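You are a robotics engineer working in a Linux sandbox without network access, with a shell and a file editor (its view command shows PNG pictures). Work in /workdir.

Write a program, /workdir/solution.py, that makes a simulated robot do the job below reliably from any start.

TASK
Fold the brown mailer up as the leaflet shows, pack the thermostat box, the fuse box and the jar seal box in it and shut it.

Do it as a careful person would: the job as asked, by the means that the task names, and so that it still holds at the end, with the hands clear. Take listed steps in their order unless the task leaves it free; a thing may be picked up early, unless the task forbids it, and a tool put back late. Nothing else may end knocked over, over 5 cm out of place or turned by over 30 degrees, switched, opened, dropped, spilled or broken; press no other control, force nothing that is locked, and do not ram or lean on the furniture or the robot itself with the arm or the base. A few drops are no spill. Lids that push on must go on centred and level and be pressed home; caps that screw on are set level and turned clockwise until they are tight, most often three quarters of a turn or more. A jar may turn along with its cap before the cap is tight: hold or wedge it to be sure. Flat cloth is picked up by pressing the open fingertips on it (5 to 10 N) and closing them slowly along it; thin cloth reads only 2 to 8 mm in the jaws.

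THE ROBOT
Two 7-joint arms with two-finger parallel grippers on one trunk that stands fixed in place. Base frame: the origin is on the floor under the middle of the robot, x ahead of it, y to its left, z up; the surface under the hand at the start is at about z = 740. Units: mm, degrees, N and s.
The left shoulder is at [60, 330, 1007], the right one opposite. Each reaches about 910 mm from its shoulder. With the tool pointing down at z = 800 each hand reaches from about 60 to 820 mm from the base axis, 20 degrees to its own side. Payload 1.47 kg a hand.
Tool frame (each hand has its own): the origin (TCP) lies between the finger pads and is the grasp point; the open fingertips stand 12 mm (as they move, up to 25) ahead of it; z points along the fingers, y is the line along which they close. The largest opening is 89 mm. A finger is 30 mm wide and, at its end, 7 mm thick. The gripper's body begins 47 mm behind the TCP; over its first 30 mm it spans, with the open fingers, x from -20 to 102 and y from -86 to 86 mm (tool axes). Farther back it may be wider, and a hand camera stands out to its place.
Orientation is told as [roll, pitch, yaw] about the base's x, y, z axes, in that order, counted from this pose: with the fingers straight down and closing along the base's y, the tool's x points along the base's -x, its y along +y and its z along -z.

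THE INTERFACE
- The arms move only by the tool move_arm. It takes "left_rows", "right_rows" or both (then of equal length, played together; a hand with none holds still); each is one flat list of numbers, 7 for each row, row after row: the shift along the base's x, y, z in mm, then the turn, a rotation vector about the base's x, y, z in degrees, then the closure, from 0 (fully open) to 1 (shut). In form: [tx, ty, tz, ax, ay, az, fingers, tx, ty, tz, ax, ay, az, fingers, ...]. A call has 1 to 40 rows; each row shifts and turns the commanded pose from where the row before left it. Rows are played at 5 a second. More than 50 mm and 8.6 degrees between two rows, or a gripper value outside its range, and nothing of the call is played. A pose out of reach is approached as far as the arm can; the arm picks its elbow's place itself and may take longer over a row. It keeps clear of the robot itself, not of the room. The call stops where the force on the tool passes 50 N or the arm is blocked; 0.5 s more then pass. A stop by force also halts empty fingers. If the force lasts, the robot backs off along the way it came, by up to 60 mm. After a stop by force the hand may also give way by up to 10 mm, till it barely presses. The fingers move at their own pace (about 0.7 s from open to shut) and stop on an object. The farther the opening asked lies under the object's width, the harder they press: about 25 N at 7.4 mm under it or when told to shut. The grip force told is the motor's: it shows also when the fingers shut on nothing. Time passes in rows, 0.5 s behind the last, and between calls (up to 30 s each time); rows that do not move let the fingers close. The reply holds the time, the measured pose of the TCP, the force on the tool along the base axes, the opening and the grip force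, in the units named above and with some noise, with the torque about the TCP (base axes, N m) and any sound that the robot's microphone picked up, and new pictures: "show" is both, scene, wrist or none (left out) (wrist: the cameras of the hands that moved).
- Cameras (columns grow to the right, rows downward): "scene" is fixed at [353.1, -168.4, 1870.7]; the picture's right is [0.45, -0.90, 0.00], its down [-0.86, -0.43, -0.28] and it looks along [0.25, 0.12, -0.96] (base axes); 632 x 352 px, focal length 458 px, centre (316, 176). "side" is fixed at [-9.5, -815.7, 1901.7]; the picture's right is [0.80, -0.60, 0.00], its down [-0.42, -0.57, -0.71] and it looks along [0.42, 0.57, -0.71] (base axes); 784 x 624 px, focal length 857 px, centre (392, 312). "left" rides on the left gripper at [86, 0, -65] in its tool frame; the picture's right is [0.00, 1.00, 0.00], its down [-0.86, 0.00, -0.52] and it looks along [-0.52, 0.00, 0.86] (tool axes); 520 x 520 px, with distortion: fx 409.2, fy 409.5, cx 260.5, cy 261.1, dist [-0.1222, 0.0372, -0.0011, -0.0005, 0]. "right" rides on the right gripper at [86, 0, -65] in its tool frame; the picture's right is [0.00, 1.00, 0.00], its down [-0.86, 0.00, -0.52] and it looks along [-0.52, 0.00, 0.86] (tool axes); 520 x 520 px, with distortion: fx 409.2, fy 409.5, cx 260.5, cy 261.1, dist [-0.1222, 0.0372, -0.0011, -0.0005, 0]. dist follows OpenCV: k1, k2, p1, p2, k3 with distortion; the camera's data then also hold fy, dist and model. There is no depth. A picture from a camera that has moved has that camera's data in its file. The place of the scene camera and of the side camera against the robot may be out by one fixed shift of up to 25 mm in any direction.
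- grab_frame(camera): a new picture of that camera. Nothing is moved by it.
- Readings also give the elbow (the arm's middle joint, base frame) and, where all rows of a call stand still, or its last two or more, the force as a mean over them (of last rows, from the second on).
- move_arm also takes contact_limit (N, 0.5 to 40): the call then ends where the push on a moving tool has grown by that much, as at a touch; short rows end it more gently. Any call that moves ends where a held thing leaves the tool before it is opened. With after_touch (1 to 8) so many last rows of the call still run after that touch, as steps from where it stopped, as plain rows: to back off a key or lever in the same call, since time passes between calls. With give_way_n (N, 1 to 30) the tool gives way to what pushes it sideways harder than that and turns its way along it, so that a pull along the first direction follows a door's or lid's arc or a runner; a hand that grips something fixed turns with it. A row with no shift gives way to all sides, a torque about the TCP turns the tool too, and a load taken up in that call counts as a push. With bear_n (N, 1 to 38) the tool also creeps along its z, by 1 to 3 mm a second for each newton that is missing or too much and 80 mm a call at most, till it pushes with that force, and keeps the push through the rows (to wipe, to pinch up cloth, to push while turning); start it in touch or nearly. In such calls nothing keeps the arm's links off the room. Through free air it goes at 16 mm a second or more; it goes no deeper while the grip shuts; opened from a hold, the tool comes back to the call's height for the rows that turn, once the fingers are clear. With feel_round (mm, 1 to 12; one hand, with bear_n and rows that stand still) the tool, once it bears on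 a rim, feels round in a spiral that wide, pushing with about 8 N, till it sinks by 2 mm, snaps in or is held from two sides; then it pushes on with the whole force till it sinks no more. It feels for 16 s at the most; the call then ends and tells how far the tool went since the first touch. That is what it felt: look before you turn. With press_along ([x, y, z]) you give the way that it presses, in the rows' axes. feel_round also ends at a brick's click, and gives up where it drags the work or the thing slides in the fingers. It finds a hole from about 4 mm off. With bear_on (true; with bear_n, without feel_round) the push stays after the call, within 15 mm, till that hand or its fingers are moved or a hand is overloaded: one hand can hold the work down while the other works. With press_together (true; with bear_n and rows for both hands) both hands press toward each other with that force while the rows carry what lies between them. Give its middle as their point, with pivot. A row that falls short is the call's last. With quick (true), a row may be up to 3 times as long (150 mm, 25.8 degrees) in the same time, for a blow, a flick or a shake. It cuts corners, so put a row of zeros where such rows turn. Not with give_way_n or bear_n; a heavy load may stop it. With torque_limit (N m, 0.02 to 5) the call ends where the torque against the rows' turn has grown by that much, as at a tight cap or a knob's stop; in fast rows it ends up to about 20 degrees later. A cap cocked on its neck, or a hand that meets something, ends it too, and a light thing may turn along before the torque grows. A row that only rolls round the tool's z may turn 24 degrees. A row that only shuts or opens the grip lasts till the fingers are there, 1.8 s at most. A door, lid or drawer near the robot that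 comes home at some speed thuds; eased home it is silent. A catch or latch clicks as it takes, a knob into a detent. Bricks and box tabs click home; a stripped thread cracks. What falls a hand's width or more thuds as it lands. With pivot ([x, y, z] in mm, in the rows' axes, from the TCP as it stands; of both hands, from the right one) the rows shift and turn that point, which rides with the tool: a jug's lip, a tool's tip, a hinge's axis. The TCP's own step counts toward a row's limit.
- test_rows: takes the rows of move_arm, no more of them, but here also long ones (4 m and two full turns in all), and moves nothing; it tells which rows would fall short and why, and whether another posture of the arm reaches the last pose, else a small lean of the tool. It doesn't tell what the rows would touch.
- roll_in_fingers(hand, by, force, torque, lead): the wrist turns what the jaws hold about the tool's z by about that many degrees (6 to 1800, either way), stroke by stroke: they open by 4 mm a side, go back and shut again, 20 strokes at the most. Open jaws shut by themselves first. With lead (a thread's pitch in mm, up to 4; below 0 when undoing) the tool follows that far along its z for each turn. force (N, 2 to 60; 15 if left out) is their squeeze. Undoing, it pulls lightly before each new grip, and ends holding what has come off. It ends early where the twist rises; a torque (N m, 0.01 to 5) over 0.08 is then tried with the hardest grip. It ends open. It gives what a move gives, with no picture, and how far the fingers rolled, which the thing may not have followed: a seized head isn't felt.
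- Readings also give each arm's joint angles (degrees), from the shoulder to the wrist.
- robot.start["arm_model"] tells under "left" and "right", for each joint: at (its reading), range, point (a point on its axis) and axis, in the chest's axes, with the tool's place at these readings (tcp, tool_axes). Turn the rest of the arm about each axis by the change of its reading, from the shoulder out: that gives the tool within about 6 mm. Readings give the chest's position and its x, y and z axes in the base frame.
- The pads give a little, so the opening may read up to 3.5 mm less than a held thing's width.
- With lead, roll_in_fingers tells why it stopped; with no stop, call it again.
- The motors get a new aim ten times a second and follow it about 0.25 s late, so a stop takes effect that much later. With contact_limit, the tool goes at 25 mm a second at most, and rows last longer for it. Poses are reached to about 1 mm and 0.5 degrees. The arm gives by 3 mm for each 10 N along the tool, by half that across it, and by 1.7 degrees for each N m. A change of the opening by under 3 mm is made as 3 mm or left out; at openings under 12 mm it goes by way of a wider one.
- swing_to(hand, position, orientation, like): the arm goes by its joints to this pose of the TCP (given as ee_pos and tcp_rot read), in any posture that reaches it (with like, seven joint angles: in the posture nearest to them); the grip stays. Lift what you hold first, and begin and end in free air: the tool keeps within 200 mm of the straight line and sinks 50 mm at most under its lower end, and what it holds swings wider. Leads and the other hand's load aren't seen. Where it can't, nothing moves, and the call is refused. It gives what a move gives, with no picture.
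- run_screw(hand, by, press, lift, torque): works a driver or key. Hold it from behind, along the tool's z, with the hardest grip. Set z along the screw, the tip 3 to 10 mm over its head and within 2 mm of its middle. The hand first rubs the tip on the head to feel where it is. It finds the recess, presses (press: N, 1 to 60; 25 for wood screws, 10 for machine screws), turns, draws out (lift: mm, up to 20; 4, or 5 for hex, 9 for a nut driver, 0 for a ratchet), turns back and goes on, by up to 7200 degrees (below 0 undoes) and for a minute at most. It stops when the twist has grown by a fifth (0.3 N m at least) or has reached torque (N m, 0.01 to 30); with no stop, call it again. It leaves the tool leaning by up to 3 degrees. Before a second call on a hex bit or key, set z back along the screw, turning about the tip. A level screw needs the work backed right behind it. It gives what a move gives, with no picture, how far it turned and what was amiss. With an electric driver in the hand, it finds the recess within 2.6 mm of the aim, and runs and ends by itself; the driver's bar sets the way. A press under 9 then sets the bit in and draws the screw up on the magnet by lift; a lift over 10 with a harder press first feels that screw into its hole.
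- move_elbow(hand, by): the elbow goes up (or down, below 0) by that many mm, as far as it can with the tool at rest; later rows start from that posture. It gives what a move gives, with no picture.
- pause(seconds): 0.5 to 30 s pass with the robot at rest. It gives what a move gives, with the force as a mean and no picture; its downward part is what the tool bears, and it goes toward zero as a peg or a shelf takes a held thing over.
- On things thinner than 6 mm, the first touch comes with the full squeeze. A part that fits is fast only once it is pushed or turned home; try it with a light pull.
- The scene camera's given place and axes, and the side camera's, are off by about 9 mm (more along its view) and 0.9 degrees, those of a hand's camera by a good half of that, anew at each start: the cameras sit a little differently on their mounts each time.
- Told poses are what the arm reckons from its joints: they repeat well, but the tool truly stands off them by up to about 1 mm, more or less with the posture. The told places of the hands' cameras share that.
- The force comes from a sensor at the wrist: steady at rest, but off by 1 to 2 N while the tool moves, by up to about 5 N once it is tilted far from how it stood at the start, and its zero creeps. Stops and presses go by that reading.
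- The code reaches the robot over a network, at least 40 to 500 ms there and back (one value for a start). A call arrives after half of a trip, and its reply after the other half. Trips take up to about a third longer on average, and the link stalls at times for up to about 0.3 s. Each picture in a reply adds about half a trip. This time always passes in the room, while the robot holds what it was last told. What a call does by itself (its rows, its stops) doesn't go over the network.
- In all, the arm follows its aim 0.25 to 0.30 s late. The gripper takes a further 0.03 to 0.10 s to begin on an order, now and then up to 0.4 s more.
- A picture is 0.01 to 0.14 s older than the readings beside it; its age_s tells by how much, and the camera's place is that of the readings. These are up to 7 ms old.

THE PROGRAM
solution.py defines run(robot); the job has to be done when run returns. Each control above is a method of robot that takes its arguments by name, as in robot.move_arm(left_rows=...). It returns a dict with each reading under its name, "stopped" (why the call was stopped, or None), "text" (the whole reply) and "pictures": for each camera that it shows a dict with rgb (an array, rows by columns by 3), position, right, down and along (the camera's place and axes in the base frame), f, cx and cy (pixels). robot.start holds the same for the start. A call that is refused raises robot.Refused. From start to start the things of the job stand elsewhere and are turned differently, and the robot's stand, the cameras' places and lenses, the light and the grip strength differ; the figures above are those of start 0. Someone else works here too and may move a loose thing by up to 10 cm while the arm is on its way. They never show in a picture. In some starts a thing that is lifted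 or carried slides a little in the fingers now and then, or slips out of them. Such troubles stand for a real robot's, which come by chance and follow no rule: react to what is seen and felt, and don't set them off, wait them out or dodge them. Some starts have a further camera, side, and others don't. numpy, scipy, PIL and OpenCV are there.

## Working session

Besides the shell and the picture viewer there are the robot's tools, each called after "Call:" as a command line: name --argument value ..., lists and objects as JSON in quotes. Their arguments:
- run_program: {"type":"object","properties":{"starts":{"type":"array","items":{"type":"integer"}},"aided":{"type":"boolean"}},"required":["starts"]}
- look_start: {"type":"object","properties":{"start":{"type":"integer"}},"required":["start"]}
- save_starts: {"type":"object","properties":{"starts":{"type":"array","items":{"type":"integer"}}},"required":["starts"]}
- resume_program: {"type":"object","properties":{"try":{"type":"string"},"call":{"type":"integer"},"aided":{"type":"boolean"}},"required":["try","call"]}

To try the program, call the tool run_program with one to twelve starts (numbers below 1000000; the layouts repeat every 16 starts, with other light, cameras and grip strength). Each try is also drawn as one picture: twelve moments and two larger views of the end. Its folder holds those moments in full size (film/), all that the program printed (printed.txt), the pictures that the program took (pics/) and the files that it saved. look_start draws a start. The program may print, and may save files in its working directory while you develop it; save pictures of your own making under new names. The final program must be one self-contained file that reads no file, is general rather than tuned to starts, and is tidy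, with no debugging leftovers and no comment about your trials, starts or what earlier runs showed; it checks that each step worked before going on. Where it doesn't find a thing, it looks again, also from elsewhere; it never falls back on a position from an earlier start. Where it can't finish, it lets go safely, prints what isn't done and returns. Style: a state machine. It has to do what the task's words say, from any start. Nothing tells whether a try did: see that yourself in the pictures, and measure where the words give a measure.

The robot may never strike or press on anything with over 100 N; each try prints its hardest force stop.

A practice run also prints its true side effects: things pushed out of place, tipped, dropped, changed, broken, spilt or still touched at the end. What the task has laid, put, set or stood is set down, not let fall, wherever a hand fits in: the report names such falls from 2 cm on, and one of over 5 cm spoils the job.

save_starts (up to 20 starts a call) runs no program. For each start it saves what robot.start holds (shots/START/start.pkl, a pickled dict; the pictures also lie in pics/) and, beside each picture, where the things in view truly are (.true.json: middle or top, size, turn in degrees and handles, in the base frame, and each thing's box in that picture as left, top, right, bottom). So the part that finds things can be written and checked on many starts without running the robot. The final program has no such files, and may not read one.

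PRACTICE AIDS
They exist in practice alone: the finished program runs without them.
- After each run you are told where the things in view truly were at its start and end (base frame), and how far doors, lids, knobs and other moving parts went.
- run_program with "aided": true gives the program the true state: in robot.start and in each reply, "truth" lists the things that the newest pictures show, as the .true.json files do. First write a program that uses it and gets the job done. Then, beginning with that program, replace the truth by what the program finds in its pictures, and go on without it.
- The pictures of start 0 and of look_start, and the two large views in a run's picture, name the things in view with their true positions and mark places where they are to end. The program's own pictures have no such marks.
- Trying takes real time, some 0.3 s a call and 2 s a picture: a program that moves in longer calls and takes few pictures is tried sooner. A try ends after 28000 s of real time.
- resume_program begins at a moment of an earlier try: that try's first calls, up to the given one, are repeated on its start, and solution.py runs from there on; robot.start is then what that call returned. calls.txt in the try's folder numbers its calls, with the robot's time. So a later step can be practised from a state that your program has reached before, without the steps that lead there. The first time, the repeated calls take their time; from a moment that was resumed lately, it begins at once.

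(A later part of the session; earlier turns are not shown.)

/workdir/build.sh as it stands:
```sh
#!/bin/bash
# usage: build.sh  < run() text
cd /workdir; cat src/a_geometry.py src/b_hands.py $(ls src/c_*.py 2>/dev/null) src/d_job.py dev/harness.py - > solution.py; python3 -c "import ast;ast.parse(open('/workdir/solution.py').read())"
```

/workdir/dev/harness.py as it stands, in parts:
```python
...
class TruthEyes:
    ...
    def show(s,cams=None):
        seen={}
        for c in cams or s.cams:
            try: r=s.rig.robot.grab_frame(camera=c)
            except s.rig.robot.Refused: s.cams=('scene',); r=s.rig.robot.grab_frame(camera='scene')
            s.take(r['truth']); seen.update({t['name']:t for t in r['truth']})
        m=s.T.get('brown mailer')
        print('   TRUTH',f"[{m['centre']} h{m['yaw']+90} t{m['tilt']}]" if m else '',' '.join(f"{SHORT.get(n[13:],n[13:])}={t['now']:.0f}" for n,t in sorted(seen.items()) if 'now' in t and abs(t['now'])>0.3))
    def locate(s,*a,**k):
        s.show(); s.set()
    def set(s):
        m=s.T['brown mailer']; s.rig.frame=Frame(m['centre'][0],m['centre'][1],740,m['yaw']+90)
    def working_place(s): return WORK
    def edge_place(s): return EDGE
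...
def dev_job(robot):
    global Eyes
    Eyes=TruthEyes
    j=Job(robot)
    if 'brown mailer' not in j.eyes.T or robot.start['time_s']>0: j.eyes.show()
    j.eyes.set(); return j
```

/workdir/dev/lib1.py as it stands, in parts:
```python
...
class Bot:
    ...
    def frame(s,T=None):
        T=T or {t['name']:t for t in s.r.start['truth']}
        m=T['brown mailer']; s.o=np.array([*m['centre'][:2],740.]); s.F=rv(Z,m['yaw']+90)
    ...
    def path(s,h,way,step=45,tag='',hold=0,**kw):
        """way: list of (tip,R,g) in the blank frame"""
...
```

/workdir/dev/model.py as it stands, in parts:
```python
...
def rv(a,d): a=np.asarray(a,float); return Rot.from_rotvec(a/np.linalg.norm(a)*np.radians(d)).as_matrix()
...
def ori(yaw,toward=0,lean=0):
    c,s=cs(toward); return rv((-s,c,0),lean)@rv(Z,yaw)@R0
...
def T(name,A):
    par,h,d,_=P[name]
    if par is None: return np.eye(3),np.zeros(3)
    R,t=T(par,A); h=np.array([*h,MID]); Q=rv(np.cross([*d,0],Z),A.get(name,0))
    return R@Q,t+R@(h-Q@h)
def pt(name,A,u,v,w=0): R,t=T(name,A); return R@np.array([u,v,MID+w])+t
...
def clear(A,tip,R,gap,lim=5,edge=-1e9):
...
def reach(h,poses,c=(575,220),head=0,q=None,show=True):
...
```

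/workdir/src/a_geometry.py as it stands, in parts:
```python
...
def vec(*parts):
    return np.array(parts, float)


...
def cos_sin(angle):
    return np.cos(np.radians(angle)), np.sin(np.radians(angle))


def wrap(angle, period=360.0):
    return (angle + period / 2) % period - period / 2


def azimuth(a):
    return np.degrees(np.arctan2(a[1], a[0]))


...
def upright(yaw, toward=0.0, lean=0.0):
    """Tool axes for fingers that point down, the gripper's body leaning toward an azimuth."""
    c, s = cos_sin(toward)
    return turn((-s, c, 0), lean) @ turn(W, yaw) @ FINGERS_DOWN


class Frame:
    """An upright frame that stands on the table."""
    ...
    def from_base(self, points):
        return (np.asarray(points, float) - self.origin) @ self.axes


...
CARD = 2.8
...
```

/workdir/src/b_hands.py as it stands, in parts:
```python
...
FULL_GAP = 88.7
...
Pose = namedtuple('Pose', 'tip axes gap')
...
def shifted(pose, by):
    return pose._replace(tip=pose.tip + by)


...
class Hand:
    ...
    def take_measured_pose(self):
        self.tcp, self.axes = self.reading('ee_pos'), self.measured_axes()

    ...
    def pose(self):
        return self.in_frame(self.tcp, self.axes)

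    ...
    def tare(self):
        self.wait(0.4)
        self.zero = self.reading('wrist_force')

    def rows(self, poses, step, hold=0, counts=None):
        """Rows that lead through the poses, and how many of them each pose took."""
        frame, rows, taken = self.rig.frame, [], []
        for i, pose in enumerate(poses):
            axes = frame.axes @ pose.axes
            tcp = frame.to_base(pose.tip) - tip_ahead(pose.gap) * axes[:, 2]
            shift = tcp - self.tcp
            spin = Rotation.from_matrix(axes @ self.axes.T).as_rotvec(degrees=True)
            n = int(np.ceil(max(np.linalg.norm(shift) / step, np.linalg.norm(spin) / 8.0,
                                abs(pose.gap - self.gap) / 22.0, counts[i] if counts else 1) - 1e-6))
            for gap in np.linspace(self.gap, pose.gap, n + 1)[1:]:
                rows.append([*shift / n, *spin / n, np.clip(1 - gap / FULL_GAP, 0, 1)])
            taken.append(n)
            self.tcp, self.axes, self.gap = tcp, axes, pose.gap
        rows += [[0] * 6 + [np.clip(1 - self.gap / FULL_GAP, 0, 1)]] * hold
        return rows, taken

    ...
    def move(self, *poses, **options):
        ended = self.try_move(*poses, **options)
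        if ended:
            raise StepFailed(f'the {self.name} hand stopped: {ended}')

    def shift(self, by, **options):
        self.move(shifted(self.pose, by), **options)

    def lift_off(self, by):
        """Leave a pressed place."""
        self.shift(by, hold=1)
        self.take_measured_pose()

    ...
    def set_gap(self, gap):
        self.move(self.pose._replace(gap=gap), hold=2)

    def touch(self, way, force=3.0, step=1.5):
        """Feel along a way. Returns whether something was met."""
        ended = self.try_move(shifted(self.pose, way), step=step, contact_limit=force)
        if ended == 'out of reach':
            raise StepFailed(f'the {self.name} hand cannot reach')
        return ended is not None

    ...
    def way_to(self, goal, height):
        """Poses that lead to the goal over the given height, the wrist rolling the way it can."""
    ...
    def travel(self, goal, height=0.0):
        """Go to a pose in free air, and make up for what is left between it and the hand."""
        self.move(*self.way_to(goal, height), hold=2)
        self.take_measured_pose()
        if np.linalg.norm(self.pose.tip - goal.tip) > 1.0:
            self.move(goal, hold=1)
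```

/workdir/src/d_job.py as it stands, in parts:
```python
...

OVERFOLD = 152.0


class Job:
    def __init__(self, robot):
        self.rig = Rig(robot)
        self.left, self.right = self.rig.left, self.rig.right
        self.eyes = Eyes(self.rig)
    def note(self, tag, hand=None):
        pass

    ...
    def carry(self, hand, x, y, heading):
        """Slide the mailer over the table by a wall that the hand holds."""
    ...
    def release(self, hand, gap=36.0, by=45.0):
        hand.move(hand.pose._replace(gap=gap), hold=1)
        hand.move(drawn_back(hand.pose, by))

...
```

Call:
resume_program --try "039_start0" --call 148 --aided true

```text
start 0: the program ran to its end; ended at 344 s after 27 calls; force stops 0; side effects: parcel front is still touched; picture: runs/040_start0/film.png
truly, at the start (base frame, mm): brown mailer middle [551.0, 137.0, 741.0], turned -112.0 degrees; thermostat box middle [724.0, -325.0, 758.0], turned -130.0 degrees; brown mailer inside top [555.0, 135.0, 743.0], turned -112.0 degrees; fuse box middle [663.0, -273.0, 758.0], turned -130.0 degrees; jar seal box middle [602.0, -222.0, 758.0], turned -130.0 degrees; brown mailer front wall middle [480.0, 166.0, 741.0], turned to 0.0 degrees (shut 90.0, open 0.0); brown mailer right front ear middle [438.0, 63.0, 741.0], turned to -0.0 degrees (shut 90.0, open 0.0); brown mailer left front ear middle [523.0, 268.0, 741.0], turned to -0.0 degrees (shut 90.0, open 0.0); brown mailer right outer wall middle [505.0, 23.0, 741.0], turned to -0.0 degrees (shut 90.0, open 0.0); brown mailer right wall top middle [493.0, -7.0, 741.0], turned to -0.0 degrees (shut 90.0, open 0.0); brown mailer left outer wall middle [598.0, 250.0, 741.0], turned to -0.0 degrees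 (shut 90.0, open 0.0); brown mailer back wall middle [624.0, 107.0, 741.0], turned to -0.0 degrees (shut 90.0, open 0.0); brown mailer right inner wall middle [481.0, -36.0, 741.0], turned to -0.0 degrees (shut 90.0, open 0.0); brown mailer left wall top middle [610.0, 280.0, 741.0], turned to -0.0 degrees (shut 90.0, open 0.0); brown mailer right back ear middle [580.0, 5.0, 741.0], turned to 0.0 degrees (shut 90.0, open 0.0); brown mailer left back ear middle [664.0, 210.0, 741.0], turned to 0.0 degrees (shut 90.0, open 0.0)
truly, at the end (base frame, mm): brown mailer middle [560.0, 208.0, 742.0], turned -75.0 degrees; thermostat box middle [724.0, -325.0, 758.0], turned -130.0 degrees; brown mailer inside top [563.0, 210.0, 744.0], turned -75.0 degrees; fuse box middle [663.0, -273.0, 758.0], turned -130.0 degrees; jar seal box middle [602.0, -222.0, 758.0], turned -130.0 degrees; brown mailer front wall middle [511.0, 196.0, 770.0], turned to 88.7 degrees (shut 90.0, open 0.0); brown mailer right wall top middle [582.0, 121.0, 800.0], turned to 94.8 degrees (shut 90.0, open 0.0); brown mailer right lid wing middle [638.0, 123.0, 848.0], turned to 1.3 degrees (shut 90.0, open 0.0); brown mailer left wall top middle [536.0, 296.0, 800.0], turned to 94.7 degrees (shut 90.0, open 0.0); brown mailer left inner wall middle [537.0, 292.0, 771.0], turned to 84.5 degrees (shut 90.0, open 0.0); brown mailer left outer wall middle [535.0, 299.0, 771.0], turned to 89.5 degrees (shut 90.0, open 0.0); brown mailer right inner wall middle [582.0, 125.0, 772.0], turned to 84.5 degrees (shut 90.0, open 0.0); brown mailer right outer wall middle [583.0, 118.0, 772.0], turned to 89.5 degrees (shut 90.0, open 0.0); brown mailer right front ear middle [555.0, 114.0, 770.0], turned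 to 89.4 degrees (shut 90.0, open 0.0); brown mailer right back ear middle [610.0, 129.0, 771.0], turned to 89.4 degrees (shut 90.0, open 0.0); brown mailer lid middle [612.0, 223.0, 848.0], turned to -6.3 degrees (shut 90.0, open 0.0)
truly, parts that move: brown mailer front wall turns from 90 (shut) to 0 (open) degrees: 0 at the start, 0 to 88.7 on the way, 88.7 at the end; brown mailer right front ear turns from 90 (shut) to 0 (open) degrees: -0 at the start, -0 to 90 on the way, 89.4 at the end; brown mailer left front ear turns from 90 (shut) to 0 (open) degrees: -0 at the start, -0 to 89.5 on the way, 89.4 at the end; brown mailer right outer wall turns from 90 (shut) to 0 (open) degrees: -0 at the start, -0 to 90.4 on the way, 89.5 at the end; brown mailer right wall top turns from 90 (shut) to 0 (open) degrees: -0 at the start, -0 to 94.8 on the way, 94.8 at the end; brown mailer left outer wall turns from 90 (shut) to 0 (open) degrees: -0 at the start, -0 to 89.9 on the way, 89.5 at the end; brown mailer back wall turns from 90 (shut) to 0 (open) degrees: -0 at the start, -0 to 88.6 on the way, 88.6 at the end; brown mailer right inner wall turns from 90 (shut) to 0 (open) degrees: -0 at the start, -0 to 109.8 on the way, 84.5 at the end
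   TRUTH [[560.0, 210.0, 742.0] h15.0 t0] B=88 F=88 eLB=89 eLF=89 LI=84 wL=-8 LO=90 LT=95 LID=-6 eRB=80 eRF=84 RO=1
holds t=301 l tip [-50.5  29.7  31.4] F [ 0.4 -0.8  0.4] gap 2.7 
holds t=303 l tip [-50.5  29.7  31.4] F [ 0.3 -0.7  0.3] gap 2.7 
   TRUTH [[560.0, 210.0, 742.0] h15.0 t0] B=88 F=88 eLB=89 eLF=89 LI=84 LO=90 LT=95 LID=-6 eRF=84 RI=0 RT=1
under t=315 r tip [  -1.9 -200.2   14.4] F [ 0.1 -0.9 -0.6] gap 0.0 
   TRUTH [[560.0, 210.0, 742.0] h15.0 t0] B=89 F=88 eLB=89 eLF=89 LI=84 LO=90 LT=95 LID=-6 RI=6 RO=12 RT=7
squeezed t=331 r tip [ -2.2 -90.4  28. ] F [-1.3 -2.   0.7] gap 9.5 
   TRUTH [[560.0, 210.0, 742.0] h15.0 t0] B=89 F=88 LI=84 LO=90 LT=95 eRB=90 eRF=90 RI=110 wR=1 RO=90 RT=70
pressed t=343 r tip [ -2.4 -84.9  62.4] F [-4.  -0.4 18. ] gap 0.0 ['heard: click']
   TRUTH [[560.0, 209.0, 742.0] h15.0 t1] F=89 LI=84 LO=90 LT=95 LID=-6 eRB=89 eRF=89 RI=84 wR=1 RO=90 RT=95
```

```bash
cd /workdir; tail -1 runs/040_start0/calls.txt; ls runs/040_start0/film; cat dev/model.py | head -80
```

```text
175 344.1 s grab_frame
00_269s.png
01_285s.png
02_285s.png
03_301s.png
04_301s.png
05_303s.png
06_303s.png
07_316s.png
08_316s.png
09_334s.png
10_334s.png
11_344s.png
"""Offline geometry: panels, gripper boxes, clearance, drawing."""
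import numpy as np, cv2
from scipy.spatial.transform import Rotation as Rot
np.set_printoptions(precision=1,suppress=True,linewidth=200)
X,Y,Z=np.eye(3); R0=np.diag([-1.,1,-1]); MID=1.4
def rv(a,d): a=np.asarray(a,float); return Rot.from_rotvec(a/np.linalg.norm(a)*np.radians(d)).as_matrix()
def cs(a): return np.cos(np.radians(a)),np.sin(np.radians(a))
def ori(yaw,toward=0,lean=0):
    c,s=cs(toward); return rv((-s,c,0),lean)@rv(Z,yaw)@R0
def tipz(gap): return -30+np.sqrt(55**2-(gap/2-8.6)**2)
def rect(u0,u1,v0,v1): return [(u0,v0),(u1,v0),(u1,v1),(u0,v1)]
P={'base':(None,None,None,rect(-49,49,-93,93)),
 'F':('base',(-49,0),(-1,0),rect(-107.7,-49,-90,90)),'B':('base',(49,0),(1,0),rect(49,107.5,-90,90)),
 'LID':('B',(107.5,0),(1,0),rect(107.5,202.5,-83,83)),
 'TUCK':('LID',(202.5,0),(1,0),[(202.5,-78.3),(237,-78.3),(250,-73),(255,-60),(255,60),(250,73),(237,78.3),(202.5,78.3)])}
EAR=[(90,52),(133,52),(136,55),(136,88),(111,103),(90,103.5)]
WING=[(83,108.5),(92,110),(103,116),(112,124),(121,134),(128,145),(132.5,154),(132.5,174),(131,178),(92,192.5),(83,194.5)]
for n,s in(('L',1),('R',-1)):
    P['e'+n+'F']=('F',(0,90*s),(0,s),[(-u,v*s) for v,u in EAR]); P['e'+n+'B']=('B',(0,90*s),(0,s),[(u,v*s) for v,u in EAR])
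    P[n+'O']=('base',(0,93*s),(0,s),rect(-51,51,93*s,151.3*s)); P[n+'T']=(n+'O',(0,151.3*s),(0,s),rect(-46,46,151.3*s,158*s))
    P[n+'I']=(n+'T',(0,158*s),(0,s),[(-46,158*s),(-43.5,215*s),(-9,215*s),(-9,217*s),(9,217*s),(9,215*s),(43.5,215*s),(46,158*s)])
    P['w'+n]=('LID',(0,81*s),(0,s),[(u,v*s) for v,u in WING])
def T(name,A):
    par,h,d,_=P[name]
    if par is None: return np.eye(3),np.zeros(3)
    R,t=T(par,A); h=np.array([*h,MID]); Q=rv(np.cross([*d,0],Z),A.get(name,0))
    return R@Q,t+R@(h-Q@h)
def pt(name,A,u,v,w=0): R,t=T(name,A); return R@np.array([u,v,MID+w])+t
def poly(name,A): R,t=T(name,A); return np.array([[*p,MID] for p in P[name][3]])@R.T+t
S={}
for n in P:
    q=np.array(P[n][3],np.float32); lo,hi=q.min(0),q.max(0)
    g=[(u,v) for u in np.arange(lo[0],hi[0],2.5) for v in np.arange(lo[1],hi[1],2.5) if cv2.pointPolygonTest(q,(float(u),float(v)),False)>=0]
    for a,b in zip(q,np.roll(q,-1,0)): g+=[a+(b-a)*k for k in np.linspace(0,1,2+int(np.linalg.norm(b-a)/1.5))]
    S[n]=np.c_[np.array(g),np.full(len(g),MID)]
def boxes(gap):
    """name -> (lo,hi) in the tool frame"""
    z=tipz(gap); h=gap/2; B={}
    ey,ez=np.interp(gap,[0,44,89],[47,67,83]),np.interp(gap,[0,44,89],[-38,-52,-69])
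    for n,s in(('+',1),('-',-1)):
        def b(x,y0,y1,z0,z1): y=sorted((y0*s,y1*s)); return np.array([-x,y[0],z0]),np.array([x,y[1],z1])
        B['tip'+n]=b(15,h,h+6.5,z-10,z); B['fin'+n]=b(15,h,h+12.5,z-40,z-10); B['knu'+n]=b(15,h,h+17,z-52,z-40)
        for k in(.33,.66,1):
            y,zz=h+10+(ey-h-10)*k,z-48+(ez-z+48)*k; B[f'lnk{n}{k}']=b(15,y-7,y+6,zz-6,zz+6)
    B['body']=(np.array([-25,-52,-90]),np.array([25,52,-48])); B['body2']=(np.array([-36,-52,-160]),np.array([36,52,-90]))
    B['wrist']=(np.array([-48,-48,-300]),np.array([48,48,-160]))
    B['aux']=(np.array([-56,-20,-121]),np.array([-32,20,-82])); B['cam']=(np.array([73,-15,-102]),np.array([111,15,-64])); B['stalk']=(np.array([35,-6,-128]),np.array([85,6,-90]))
    return B
def tcp_of(tip,R,gap): return np.asarray(tip,float)-tipz(gap)*R[:,2]
def corners(lo,hi): return np.array([[x,y,z] for x in(lo[0],hi[0]) for y in(lo[1],hi[1]) for z in(lo[2],hi[2])],float)
def sd(q,lo,hi):
    d=np.maximum(lo-q,q-hi); return np.linalg.norm(np.maximum(d,0),axis=1)+np.minimum(d.max(1),0)
def clear(A,tip,R,gap,lim=5,edge=-1e9):
    p=tcp_of(tip,R,gap); B=boxes(gap); out=[]
    for n in P:
        Q,t=T(n,A); q=(S[n]@Q.T+t-p)@R
        d,k=min((sd(q,*B[k]).min()-MID,k) for k in B)
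        if d<lim: out.append(f'{n}:{k}={d:.1f}')
    for k in B:
        c=corners(*B[k])@R.T+p; c=c[c[:,0]>edge]
        if len(c) and c[:,2].min()<min(lim,3): out.append(f'table:{k}={c[:,2].min():.1f}')
    return out
def hands(a,b):
    (pa,Ra,ga),(pb,Rb,gb)=a,b; pa,pb=tcp_of(pa,Ra,ga),tcp_of(pb,Rb,gb); best=(1e9,)
    Bb=boxes(gb)
    for k,(lo,hi) in boxes(ga).items():
        g=np.stack(np.meshgrid(*[np.linspace(lo[i],hi[i],2+int((hi[i]-lo[i])/12)) for i in range(3)]),-1).reshape(-1,3)
        q=(g@Ra.T+pa-pb)@Rb
        for k2 in Bb: best=min(best,(round(sd(q,*Bb[k2]).min(),1),k,k2))
    return best
def draw(A,tools=(),views=((0,0),(90,0),(0,90)),sc=1.3,size=420,c=(0,0,70)):
    ims=[]
    for az,el in views:
        f=rv(Z,az)@rv(Y,el)@X; r=rv(Z,az)@-Y; up=np.cross(r,f); im=np.full((size,size,3),255,np.uint8)
        pr=lambda p:np.round(np.c_[(p-c)@r*sc+size/2,size/2-(p-c)@up*sc]).astype(np.int32)
        if el==0: cv2.line(im,tuple(pr(-r[None]*400)[0]),tuple(pr(r[None]*400)[0]),(160,160,160),1)
        for n in P: cv2.polylines(im,[pr(poly(n,A))],True,(20,90,160),1,cv2.LINE_AA)
        for (tip,R,gap),col in zip(tools,((200,0,0),(0,140,0))):
            for lo,hi in boxes(gap).values(): cv2.polylines(im,[cv2.convexHull(pr(corners(lo,hi)@R.T+tcp_of(tip,R,gap)))],True,col,1,cv2.LINE_AA)
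        ims.append(im)
```

View /workdir/runs/040_start0/film.png

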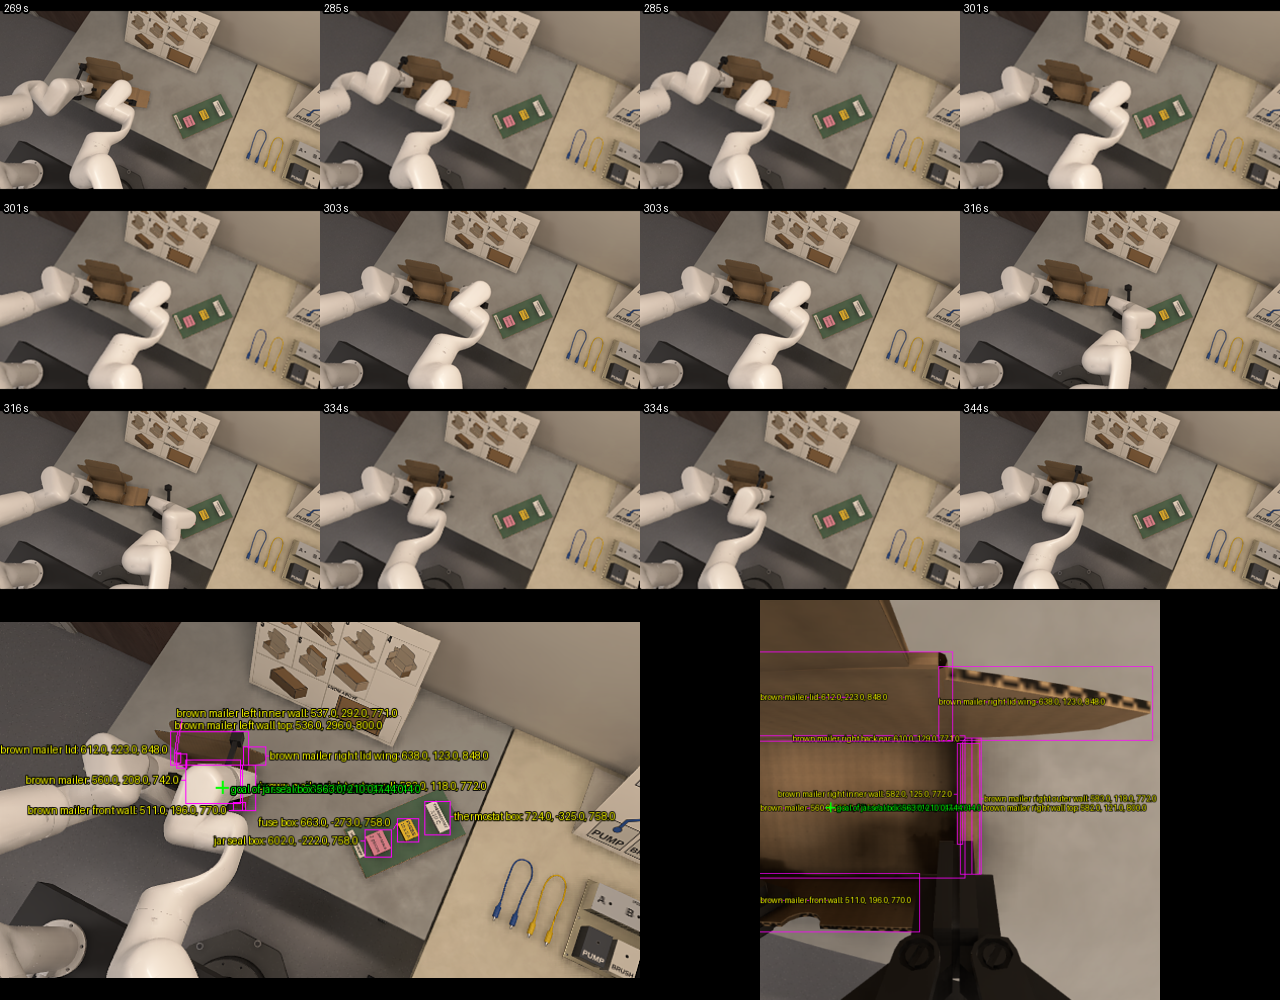

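```bash
cd /workdir; python3 - <<'EOF'
import json,glob
for st in (0,1):
    seen=set()
    for f in sorted(glob.glob(f'shots/{st}/pics/*.true.json')):
        d=json.load(open(f))
        d=d if isinstance(d,list) else d.get('things',d)
        for t in d:
            n=t['name']
            if n in seen or ('mailer' in n and 'inside' not in n): continue
            seen.add(n); print(st,json.dumps(t)[:330])
EOF
```

```text
0 {"name": "thermostat box", "centre": [724.0, -325.0, 758.0], "size": [76.0, 28.0, 17.0], "yaw": -130.0, "tilt": 0, "foot_top_z": [750.0, 767.0]}
0 {"name": "brown mailer inside", "top": [555.0, 135.0, 743.0], "size": [142.0, 71.0], "yaw": -112.0}
0 {"name": "fuse box", "centre": [663.0, -273.0, 758.0], "size": [46.0, 34.0, 16.0], "yaw": -130.0, "tilt": 0, "foot_top_z": [750.0, 766.0]}
0 {"name": "jar seal box", "centre": [602.0, -222.0, 758.0], "size": [50.0, 44.0, 16.0], "yaw": -130.0, "tilt": 0, "foot_top_z": [750.0, 766.0]}
1 {"name": "thermostat box", "centre": [866.0, -160.0, 758.0], "size": [76.0, 28.0, 17.0], "yaw": -98.0, "tilt": 0, "foot_top_z": [750.0, 767.0], "box": [1, 417, 36, 440]}
1 {"name": "brown mailer inside", "top": [607.0, 178.0, 743.0], "size": [142.0, 71.0], "yaw": -85.0}
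1 {"name": "fuse box", "centre": [787.0, -149.0, 758.0], "size": [46.0, 34.0, 16.0], "yaw": -98.0, "tilt": 0, "foot_top_z": [750.0, 766.0], "box": [-1, 382, 40, 411]}
1 {"name": "jar seal box", "centre": [708.0, -138.0, 758.0], "size": [50.0, 44.0, 16.0], "yaw": -98.0, "tilt": 0, "foot_top_z": [750.0, 766.0], "box": [-9, 338, 32, 374]}
1 {"name": "machine base", "centre": [701.0, -700.0, 763.0], "size": [284.0, 196.0, 46.0], "yaw": -90.0, "tilt": 0, "foot_top_z": [740.0, 786.0]}
1 {"name": "yellow plug", "centre": [630.0, -516.0, 746.0], "size": [13.0, 13.0, 46.0], "yaw": 90.0, "tilt": 90, "foot_top_z": [740.0, 753.0]}
1 {"name": "red plug", "centre": [630.0, -884.0, 746.0], "size": [13.0, 13.0, 46.0], "yaw": 90.0, "tilt": 90, "foot_top_z": [740.0, 753.0]}
1 {"name": "blue plug", "centre": [630.0, -431.0, 746.0], "size": [13.0, 13.0, 46.0], "yaw": 90.0, "tilt": 90, "foot_top_z": [740.0, 753.0]}
```

```bash
cd /workdir; sed -n 80,200p dev/model.py; cat dev/kin.py | head -60; python3 - <<'EOF'
import json,glob,numpy as np
for st in range(16):
    seen={}
    for f in sorted(glob.glob(f'shots/{st}/pics/*.true.json')):
        d=json.load(open(f)); d=d if isinstance(d,list) else d.get('things',d)
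        for t in d: seen[t['name']]=t
    out=[]
    for n in ('thermostat box','fuse box','jar seal box'):
        if n not in seen: out.append('?'); continue
        c=seen[n]['centre']; az=np.degrees(np.arctan2(c[1]+330,c[0]-60))
        out.append(f"({c[0]:.0f},{c[1]:.0f}) d{np.hypot(c[0]-60,c[1]+330):.0f} rel{(seen[n]['yaw']-az+90)%180-90:.0f}")
    print(st,*out,sep='  ')
EOF
```

```text
        ims.append(im)
    return np.hstack(ims)
import pickle,sys
sys.path.insert(0,'/workdir/dev')
from kin import Kin
_st=pickle.load(open('/workdir/shots/0/start.pkl','rb')); KIN={h:Kin(_st,h) for h in('left','right')}
def reach(h,poses,c=(575,220),head=0,q=None,show=True):
    K=KIN[h]; F=rv(Z,head); o=np.array([*c,740.]); out=[]
    for i,(tip,R,gap) in enumerate(poses):
        p=o+F@tcp_of(tip,R,gap); Rb=F@R
        if q is None:
            best=None
            for j7 in(-120,0,120):
                sh=np.array([60,330 if h=='left' else -330]); a=np.degrees(np.arctan2(*(p[:2]-sh)[::-1]))
                r=K.ik(p,Rb,[a if h=="right" else -a,15,0,100,0,85,j7],150); 
                if best is None or r[1]+r[2]+abs(r[0][4])/200+abs(r[0][2])/200<best[0]: best=(r[1]+r[2]+abs(r[0][4])/200+abs(r[0][2])/200,r[0])
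            q=best[1]
        q,e,a=K.ik(p,Rb,q,100); out.append((q,e,a))
        if show: print(i,np.round(q).astype(int),f'err {e:.0f} {a:.0f}')
    return out
import numpy as np, pickle
from scipy.spatial.transform import Rotation as Rot
def rodr(a,t):
    K=np.array([[0,-a[2],a[1]],[a[2],0,-a[0]],[-a[1],a[0],0]]); return np.eye(3)+np.sin(t)*K+(1-np.cos(t))*K@K
class Kin:
    def __init__(s,start,h):
        m=start['arm_model'][h]; o=np.array(start['chest position'])
        s.at=np.array(m['at']); s.lim=np.array(m['range']); s.pt=np.array(m['point'])+o
        s.ax=np.array(m['axis']); s.ax/=np.linalg.norm(s.ax,axis=1)[:,None]
        s.tcp=np.array(m['tcp'])+o; s.Rt=np.array(m['tool_axes']).T
    def fk(s,q):
        R=np.eye(3); t=np.zeros(3); P=[];A=[]
        for i in range(7):
            P.append(R@s.pt[i]+t); A.append(R@s.ax[i])
            Q=rodr(s.ax[i],np.radians(q[i]-s.at[i])); t=t+R@(s.pt[i]-Q@s.pt[i]); R=R@Q
        return R@s.tcp+t,R@s.Rt,np.array(P),np.array(A)
    def ik(s,p,R,q0,it=60,up=0.0):
        q=np.array(q0,float)
        for k in range(it):
            p1,R1,P,A=s.fk(q)
            e=np.r_[(p-p1)/300,Rot.from_matrix(R@R1.T).as_rotvec()]
            if np.linalg.norm(e)<1e-4: break
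            J=np.vstack([np.cross(A,p1-P).T/300,A.T])
            dq=J.T@np.linalg.solve(J@J.T+1e-3*np.eye(6),e)
            q=np.clip(q+np.degrees(dq*min(1,0.3/np.abs(dq).max())),s.lim[:,0],s.lim[:,1])
        p1,R1,P,A=s.fk(q)
        return q,np.linalg.norm(p-p1),np.degrees(Rot.from_matrix(R@R1.T).magnitude())
0  (724,-325) d664 rel50  (663,-273) d606 rel45  (602,-222) d553 rel39
1  (866,-160) d824 rel70  (787,-149) d749 rel68  (708,-138) d676 rel65
2  (735,-251) d680 rel-14  (745,-171) d703 rel-20  (754,-92) d734 rel-26
3  (742,-243) d688 rel18  (708,-170) d667 rel11  (674,-98) d656 rel4
4  (598,-121) d577 rel80  (677,-105) d657 rel81  (755,-89) d736 rel82
5  (747,-275) d689 rel42  (688,-221) d637 rel37  (629,-167) d592 rel31
6  (534,-219) d487 rel-71  (602,-176) d563 rel-74  (670,-134) d641 rel-76
7  (725,-253) d669 rel55  (654,-216) d605 rel51  (584,-178) d546 rel46
8  (773,-192) d726 rel53  (701,-157) d664 rel49  (629,-122) d606 rel44
9  (732,11) d754 rel-40  (714,-67) d705 rel-35  (696,-145) d662 rel-29
10  (686,-239) d633 rel6  (667,-162) d630 rel-1  (647,-84) d636 rel-9
11  (720,-125) d691 rel59  (643,-105) d625 rel55  (565,-86) d561 rel50
12  (552,-220) d504 rel-11  (554,-299) d495 rel-2  (556,-379) d498 rel8
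13  (724,-70) d713 rel-28  (715,-150) d679 rel-22  (706,-229) d654 rel-16
14  (668,-215) d619 rel29  (617,-154) d584 rel22  (565,-93) d558 rel15
15  (612,-210) d565 rel27  (662,-273) d605 rel34  (713,-335) d653 rel39
```

```bash
cd /workdir
cat > src/e_pack.py <<'EOF'

    # ------------------------------------------------------------------ packing

    def grips(self, item, across):
        """Ways to take a small box, best first: tool axes and the tips' height over its foot."""
        yaw = item.yaw + (0 if across else 90)
        outward = azimuth(item.foot - self.rig.frame.from_base(self.right.shoulder))
        yaw = outward + wrap(yaw - outward, 180)
        for spin, lean in ((0, 12), (0, 18), (180, 10), (0, 25)) + ((() if across else ((0, 32),))):
            yield upright(yaw + spin, yaw + spin + 180, lean), lean

    def pick(self, name, across=True):
        """Take a small box across its width, or else by its ends. Returns the grip's lean."""
        hand, kind = self.right, ITEMS[name]
        item = self.eyes.item(name)
        width = kind.width if across else kind.length
        for axes, lean in self.grips(item, across):
            grip = Pose(item.foot + grip_height(lean) * W, axes, min(width + 22, FULL_GAP))
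            if hand.reaches(hand.way_to(shifted(grip, 60 * W), 90) + [grip]):
                break
        else:
            return None
        hand.travel(shifted(grip, 60 * W), 90)
        self.eyes.show((hand.name,))
        hand.tare()
        hand.move(shifted(grip, 22 * W))
        hand.move(grip, step=4, contact_limit=5.0)
        hand.move(grip._replace(gap=width - 6), hold=3)
        self.note('gripped', hand)
        hand.shift(32 * W, step=10)
        return lean

    def put_in(self, name, lean):
        hand, kind = self.right, ITEMS[name]
        down = Pose(vec(3, kind.slot, CARD + grip_height(lean)), upright(0, 180, lean), hand.gap)
        over = shifted(down, 68 * W)
        beside = over._replace(tip=vec(-20, -150, hand.pose.tip[2]))
        hand.travel(beside)
        hand.move(beside._replace(tip=vec(-10, -150, over.tip[2])), over, hold=1)
        self.note('over', hand); self.eyes.show((hand.name,))
        hand.tare()
        hand.move(shifted(down, 22 * W), step=12)
        print(hand.touch(-26 * W, 3.0, step=2.0))
        self.note('down', hand)
        hand.set_gap(kind.width + 5)
        hand.lift_off(80 * W)
        self.eyes.show((hand.name,))
EOF
python3 - <<'EOF'
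p='/workdir/src/d_job.py'; s=open(p).read()
s=s.replace("OVERFOLD = 152.0\n","""OVERFOLD = 152.0


def grip_height(lean):
    \"\"\"How high over a small box's foot the middle of the fingertips takes it.\"\"\"
    return 5 + 15 * cos_sin(lean)[1]
""")
open(p,'w').write(s)
p='/workdir/src/a_geometry.py'; s=open(p).read()
s+='''

# ---------------------------------------------------------------------------------- the contents

Kind = namedtuple('Kind', 'length width height slot')
ITEMS = {'thermostat box': Kind(76, 28, 17, 5), 'fuse box': Kind(46, 34, 16, 47),
         'jar seal box': Kind(50, 44, 16, -42)}
Item = namedtuple('Item', 'foot yaw')
'''
open(p,'w').write(s)
p='/workdir/src/b_hands.py'; s=open(p).read()
s+='''
    def reaches(self, poses):
        """Whether the arm could go through the poses."""
        state = self.tcp, self.axes, self.gap
        rows, _ = self.rows(poses[:-2][::int(np.ceil(len(poses) / 18))] + poses[-2:], 400.0, spin_step=90.0)
        self.tcp, self.axes, self.gap = state
        reply = self.rig.robot.test_rows(**{self.name + '_rows': [float(x) for row in rows for x in row]})
        print({k: v for k, v in reply.items() if k != 'pictures'})
        return 'short' not in reply['text'] or 'no row' in reply['text'].lower()
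'''
s=s.replace("def rows(self, poses, step, hold=0, counts=None):","def rows(self, poses, step, hold=0, spin_step=8.0):").replace("np.linalg.norm(spin) / 8.0,","np.linalg.norm(spin) / spin_step,").replace("counts[i] if counts else 1) - 1e-6","1) - 1e-6").replace("for i, pose in enumerate(poses):\n            axes = frame","for pose in poses:\n            axes = frame")
open(p,'w').write(s)
p='/workdir/dev/harness.py'; s=open(p).read()
s=s.replace("    def working_place","""    def item(s,name):
        t=s.T[name]; f=s.rig.frame
        return Item(f.from_base(vec(*t['centre'][:2],t['foot_top_z'][0])),t['yaw']-f.heading)
    def working_place""")
s=s.replace("        m=s.T.get('brown mailer')\n","""        m=s.T.get('brown mailer')
        for n in ITEMS:
            if n in seen and m and np.hypot(*(np.array(seen[n]['centre'])-m['centre'])[:2])<120:
                f=Frame(*m['centre'][:2],740,m['yaw']+90); print('   ITEM',n,f.from_base(seen[n]['centre']),wrap(seen[n]['yaw']-f.heading,180),seen[n]['tilt'])
""")
open(p,'w').write(s)
EOF
sed -i 's#src/d_job.py dev#src/d_job.py $(ls src/[e-h]_*.py) dev#' build.sh
grep -rn "test_rows" dev/*.py runs/*/printed.txt runs/*/solution.py 2>/dev/null | head -3
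./build.sh <<'EOF'
def run(robot):
    j=dev_job(robot); L,R=j.left,j.right; j.eyes.cams=('scene',)
    L.gap=0.; L.take_measured_pose()
    R.travel(Pose(vec(-40,-330,120),upright(180),50.))
    j.carry(L,580,115,15); j.release(L); L.move(shifted(L.pose,vec(-30,200,60))); j.eyes.locate()
    for n in ('jar seal box','fuse box','thermostat box'):
        lean=j.pick(n); print(n,lean)
        j.put_in(n,lean)
        R.shift(vec(-30,-130,0))
    j.eyes.locate()
EOF
```

```text
(no output)
```

Call:
resume_program --try "040_start0" --call 175 --aided true

```text
start 0: the program ran to its end; ended at 495 s after 72 calls; force stops 0; side effects: none; picture: runs/041_start0/film.png
truly, at the start (base frame, mm): brown mailer middle [551.0, 137.0, 741.0], turned -112.0 degrees; thermostat box middle [724.0, -325.0, 758.0], turned -130.0 degrees; brown mailer inside top [555.0, 135.0, 743.0], turned -112.0 degrees; fuse box middle [663.0, -273.0, 758.0], turned -130.0 degrees; jar seal box middle [602.0, -222.0, 758.0], turned -130.0 degrees; brown mailer front wall middle [480.0, 166.0, 741.0], turned to 0.0 degrees (shut 90.0, open 0.0); brown mailer right front ear middle [438.0, 63.0, 741.0], turned to -0.0 degrees (shut 90.0, open 0.0); brown mailer left front ear middle [523.0, 268.0, 741.0], turned to -0.0 degrees (shut 90.0, open 0.0); brown mailer right outer wall middle [505.0, 23.0, 741.0], turned to -0.0 degrees (shut 90.0, open 0.0); brown mailer right wall top middle [493.0, -7.0, 741.0], turned to -0.0 degrees (shut 90.0, open 0.0); brown mailer left outer wall middle [598.0, 250.0, 741.0], turned to -0.0 degrees (shut 90.0, open 0.0); brown mailer back wall middle [624.0, 107.0, 741.0], turned to -0.0 degrees (shut 90.0, open 0.0);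 brown mailer right inner wall middle [481.0, -36.0, 741.0], turned to -0.0 degrees (shut 90.0, open 0.0); brown mailer left wall top middle [610.0, 280.0, 741.0], turned to -0.0 degrees (shut 90.0, open 0.0); brown mailer right back ear middle [580.0, 5.0, 741.0], turned to 0.0 degrees (shut 90.0, open 0.0); brown mailer left back ear middle [664.0, 210.0, 741.0], turned to 0.0 degrees (shut 90.0, open 0.0)
truly, at the end (base frame, mm): brown mailer middle [579.0, 115.0, 741.0], turned -75.0 degrees; thermostat box middle [581.0, 122.0, 751.0], turned -165.0 degrees; brown mailer inside top [583.0, 116.0, 743.0], turned -75.0 degrees; fuse box middle [569.0, 164.0, 751.0], turned -165.0 degrees; jar seal box middle [593.0, 75.0, 751.0], turned -166.0 degrees; brown mailer right wall top middle [602.0, 28.0, 799.0], turned to 94.8 degrees (shut 90.0, open 0.0); brown mailer right lid wing middle [658.0, 29.0, 847.0], turned to 1.3 degrees (shut 90.0, open 0.0); brown mailer right front ear middle [575.0, 21.0, 769.0], turned to 89.4 degrees (shut 90.0, open 0.0); brown mailer right outer wall middle [603.0, 25.0, 771.0], turned to 89.5 degrees (shut 90.0, open 0.0); brown mailer right inner wall middle [601.0, 32.0, 771.0], turned to 84.5 degrees (shut 90.0, open 0.0); brown mailer lid middle [632.0, 129.0, 847.0], turned to -6.2 degrees (shut 90.0, open 0.0); brown mailer front wall middle [531.0, 103.0, 770.0], turned to 89.3 degrees (shut 90.0, open 0.0); brown mailer tuck flap middle [641.0, 131.0, 919.0], turned to -0.6 degrees (shut 90.0, open 0.0); brown mailer back wall middle [626.0, 128.0, 771.0], turned to 89.4 degrees (shut 90.0, open 0.0); brown mailer left wall top middle [556.0, 202.0, 799.0], turned to 94.7 degrees (shut 90.0, open 0.0); brown mailer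 left lid wing middle [609.0, 229.0, 846.0], turned to -8.5 degrees (shut 90.0, open 0.0)
truly, parts that move: brown mailer front wall turns from 90 (shut) to 0 (open) degrees: 0 at the start, 0 to 89.3 on the way, 89.3 at the end; brown mailer right front ear turns from 90 (shut) to 0 (open) degrees: -0 at the start, -0 to 90 on the way, 89.4 at the end; brown mailer left front ear turns from 90 (shut) to 0 (open) degrees: -0 at the start, -0 to 89.4 on the way, 89.4 at the end; brown mailer right outer wall turns from 90 (shut) to 0 (open) degrees: -0 at the start, -0 to 90.4 on the way, 89.5 at the end; brown mailer right wall top turns from 90 (shut) to 0 (open) degrees: -0 at the start, -0 to 94.8 on the way, 94.8 at the end; brown mailer left outer wall turns from 90 (shut) to 0 (open) degrees: -0 at the start, -0 to 89.5 on the way, 89.5 at the end; brown mailer back wall turns from 90 (shut) to 0 (open) degrees: -0 at the start, -0 to 89.4 on the way, 89.4 at the end; brown mailer right inner wall turns from 90 (shut) to 0 (open) degrees: -0 at the start, -0 to 109.8 on the way, 84.5 at the end
7.0], 'moves': 'turns', 'axis': [0.25, -0.97, 0.0], 'pivot': [627.0, 128.0, 799.0], 'now': -6.2, 'shut_open': [90.0, 0.0]}, {'name': 'brown mailer front wall', 'centre': [531.0, 102.0, 770.0], 'moves': 'turns', 'axis': [-0.25, 0.97, 0.0], 'pivot': [531.0, 103.0, 742.0], 'now': 89.2, 'shut_open': [90.0, 0.0]}, {'name': 'brown mailer tuck flap', 'centre': [641.0, 131.0, 919.0], 'handles': [[643.0, 132.0, 936.0]], 'moves': 'turns', 'axis': [0.25, -0.97, 0.0], 'pivot': [637.0, 131.0, 893.0], 'now': -0.6, 'shut_open': [90.0, 0.0]}, {'name': 'brown mailer back wall', 'centre': [626.0, 128.0, 771.0], 'moves': 'turns', 'axis': [0.25, -0.97, 0.0], 'pivot': [626.0, 127.0, 742.0],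 'now': 89.3, 'shut_open': [90.0, 0.0]}, {'name': 'brown mailer left wall top', 'centre': [556.0, 202.0, 799.0], 'moves': 'turns', 'axis': [0.97, 0.25, 0.0], 'pivot': [555.0, 206.0, 799.0], 'now': 94.8, 'shut_open': [90.0, 0.0]}, {'name': 'brown mailer left inner wall', 'centre': [557.0, 199.0, 771.0], 'handles': [[557.0, 198.0, 750.0]], 'moves': 'turns', 'axis': [0.97, 0.25, 0.0], 'pivot': [556.0, 199.0, 799.0], 'now': 84.5, 'shut_open': [90.0, 0.0]}, {'name': 'brown mailer left front ear', 'centre': [528.0, 195.0, 769.0], 'handles': [[544.0, 199.0, 766.0]], 'moves': 'turns', 'axis': [0.01, 0.0, -1.0], 'pivot': [508.0, 189.0, 771.0], 'now': 89.4, 'shut_open': [90.0, 0.0]}]}
   ITEM fuse box [ 2.8 49.  11. ] 0.0 0
   ITEM jar seal box [  2.7 -40.1  11. ] -1.0 0
   TRUTH [[579.0, 115.0, 742.0] h15.0 t0] F=89 LI=84 wL=-8 LO=90 LT=95 LID=-6 tuck flap=-1
gripped t=466 r tip [  26.1 -463.3   17.6] F [ 0.1  0.2 -0.2] gap 27.7 
thermostat box 12
over t=482 r tip [ 3.   5.2 78.3] F [ 0.1  0.1 -0.2] gap 27.7 
   ITEM thermostat box [ 2.5  5.5 80. ] 0.0 0
   ITEM fuse box [ 2.8 49.  11. ] 0.0 0
   ITEM jar seal box [  2.7 -40.1  11. ] -1.0 0
   TRUTH [[579.0, 115.0, 742.0] h15.0 t0] B=89 F=89 LI=84 wL=-8 LO=90 LT=95 LID=-6 RI=84 wR=1 RT=95 tuck flap=-1
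True
down t=488 r tip [ 3.5  5.  10.3] F [0.1 0.2 0.7] gap 27.7 
   ITEM thermostat box [ 3.7  6.2 11. ] 0.0 0
   ITEM fuse box [ 3.  49.9 11. ] 0.0 0
   ITEM jar seal box [  3.2 -42.3  11. ] -1.0 0
   TRUTH [[579.0, 115.0, 741.0] h15.0 t0] B=89 F=89 LI=84 wL=-8 LO=90 LT=95 LID=-6 RI=84 wR=1 RT=95 tuck flap=-1
   ITEM thermostat box [ 3.7  6.2 11. ] 0.0 0
   ITEM fuse box [ 3.  49.9 11. ] 0.0 0
   ITEM jar seal box [  3.2 -42.3  11. ] -1.0 0
   TRUTH [[579.0, 115.0, 741.0] h15.0 t0] B=89 F=89 wL=-8 LO=90 LT=95 LID=-6 RI=84 wR=1 RO=90 RT=95 tuck flap=-1
```

```bash
cd /workdir; tail -1 runs/041_start0/calls.txt; grep -v "TRUTH\|ITEM" runs/041_start0/printed.txt | sed "s/, 'truth'.*//" | cut -c1-420 | head -16
```

```text
247 494.4 s grab_frame
{'stopped': None, 'text': 'every row is in reach', 'every row is in reach': ''
gripped t=369 r tip [ -65.4 -332.7   17.6] F [-0.1 -0.3 -0.3] gap 43.3 
jar seal box 12
over t=385 r tip [  3.4 -42.1  78.7] F [-0.3 -0.3 -0.5] gap 43.3 
True
down t=391 r tip [  3.4 -41.6  11.2] F [ 0.2  0.1 -0.2] gap 43.3 
{'stopped': None, 'text': 'every row is in reach', 'every row is in reach': ''
gripped t=417 r tip [ -19.5 -397.5   18.1] F [ 0.2 -0.1 -0.3] gap 33.4 
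fuse box 12
over t=433 r tip [ 2.2 47.  78.7] F [-0.1  0.  -0.2] gap 33.4 
True
down t=440 r tip [ 2.6 47.6 15.3] F [-0.1  0.1 -0.1] gap 33.4 
{'stopped': None, 'text': 'every row is in reach', 'every row is in reach': ''
gripped t=466 r tip [  26.1 -463.3   17.6] F [ 0.1  0.2 -0.2] gap 27.7 
thermostat box 12
over t=482 r tip [ 3.   5.2 78.3] F [ 0.1  0.1 -0.2] gap 27.7 
```

```bash
cd /workdir
sed -i "s/return 'short' not in reply.*/return 'every row is in reach' in reply['text']/; /print({k: v for k, v in reply/d" src/b_hands.py
sed -i "s/Kind(46, 34, 16, 47)/Kind(46, 34, 16, 45)/; s/Kind(50, 44, 16, -42)/Kind(50, 44, 16, -40)/" src/a_geometry.py
cat > v/t_tuck.py <<'EOF'
import sys; sys.path.insert(0,'/workdir/dev')
from model import *
A0=dict(F=89,B=89,LID=-6,LO=90,LT=95,LI=85,RO=90,RT=95,RI=85,eLF=90,eLB=90,eRF=90,eRB=90)
for h,s in(('left',1),('right',-1)):
  for phi in (60,75):
   for flip in (0,180):
    poses=[]
    for t in (0,40,80,115):
        A=dict(A0,TUCK=t); Q=T('TUCK',A)[0]
        # flat frame: fingers point along -u (from the free edge), swung by phi to the side
        ax=rv(Z,s*phi)@ori(90+flip,0,90)
        tip=pt('TUCK',A,226,s*58)
        poses.append((tip,Q@ax,2.8))
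        if flip==0 and s==1: print(phi,t,tip,[c for c in clear(A,tip,Q@ax,2.8,2) if not c.startswith('TUCK')])
    r=reach(h,poses,c=(579,115),head=15,show=False)
    print(h,phi,flip,'cam',np.round(poses[0][1][:,0],1),[f'{e:.0f}/{a:.0f}' for q,e,a in r],np.round(r[0][0]),np.round(r[-1][0]))
EOF
python3 v/t_tuck.py
```

```text
60 0 [ 64.5  58.  177.5] []
60 40 [ 48.8  58.  173.9] []
60 80 [ 39.1  58.  161.1] []
60 115 [ 39.2  58.  146.9] []
left 60 0 cam [ 0.1 -0.5  0.9] ['0/0', '0/0', '4/2', '157/54'] [  -7.   22.   -0.  109.   69.   68. -118.] [  89.   89.  -62.  153.  175.  105. -175.]
left 60 180 cam [-0.1  0.5 -0.9] ['0/0', '0/0', '0/0', '0/0'] [-10.  22.   3. 109.  68.  67.  62.] [-11.  30.   4. 137. 126.  90. -96.]
75 0 [ 64.5  58.  177.5] []
75 40 [ 48.8  58.  173.9] []
75 80 [ 39.1  58.  161.1] []
75 115 [ 39.2  58.  146.9] ['wL:lnk+1=-2.2']
left 75 0 cam [ 0.1 -0.3  1. ] ['0/0', '0/2', '6/3', '99/49'] [ -12.   27.    2.  111.   81.   77. -129.] [  71.   96.  -69.  141.  175.  129. -175.]
left 75 180 cam [-0.1  0.3 -1. ] ['0/0', '0/0', '0/0', '0/0'] [-13.  27.   3. 111.  81.  76.  51.] [-16.  32.   5. 127. 107.  86. -88.]
right 60 0 cam [-0.1 -0.5 -0.9] ['0/0', '0/0', '0/0', '0/0'] [16. 58.  0. 52. 61. 83. 79.] [  5.  48.  13. 101. 114.  77. -82.]
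right 60 180 cam [0.1 0.5 0.9] ['0/0', '0/0', '0/0', '115/45'] [  14.   58.    5.   52.   57.   81. -100.] [  83.   98.  -73.  116.  175.  107. -175.]
right 75 0 cam [-0.1 -0.3 -1. ] ['0/0', '0/0', '0/0', '0/0'] [11. 61.  6. 56. 71. 84. 71.] [  1.  55.  17.  87.  93.  77. -70.]
right 75 180 cam [0.1 0.3 1. ] ['0/0', '0/0', '0/0', '47/7'] [   9.   61.    9.   57.   68.   83. -109.] [ -35.  118.  102.   92.  -43.   40. -175.]
```

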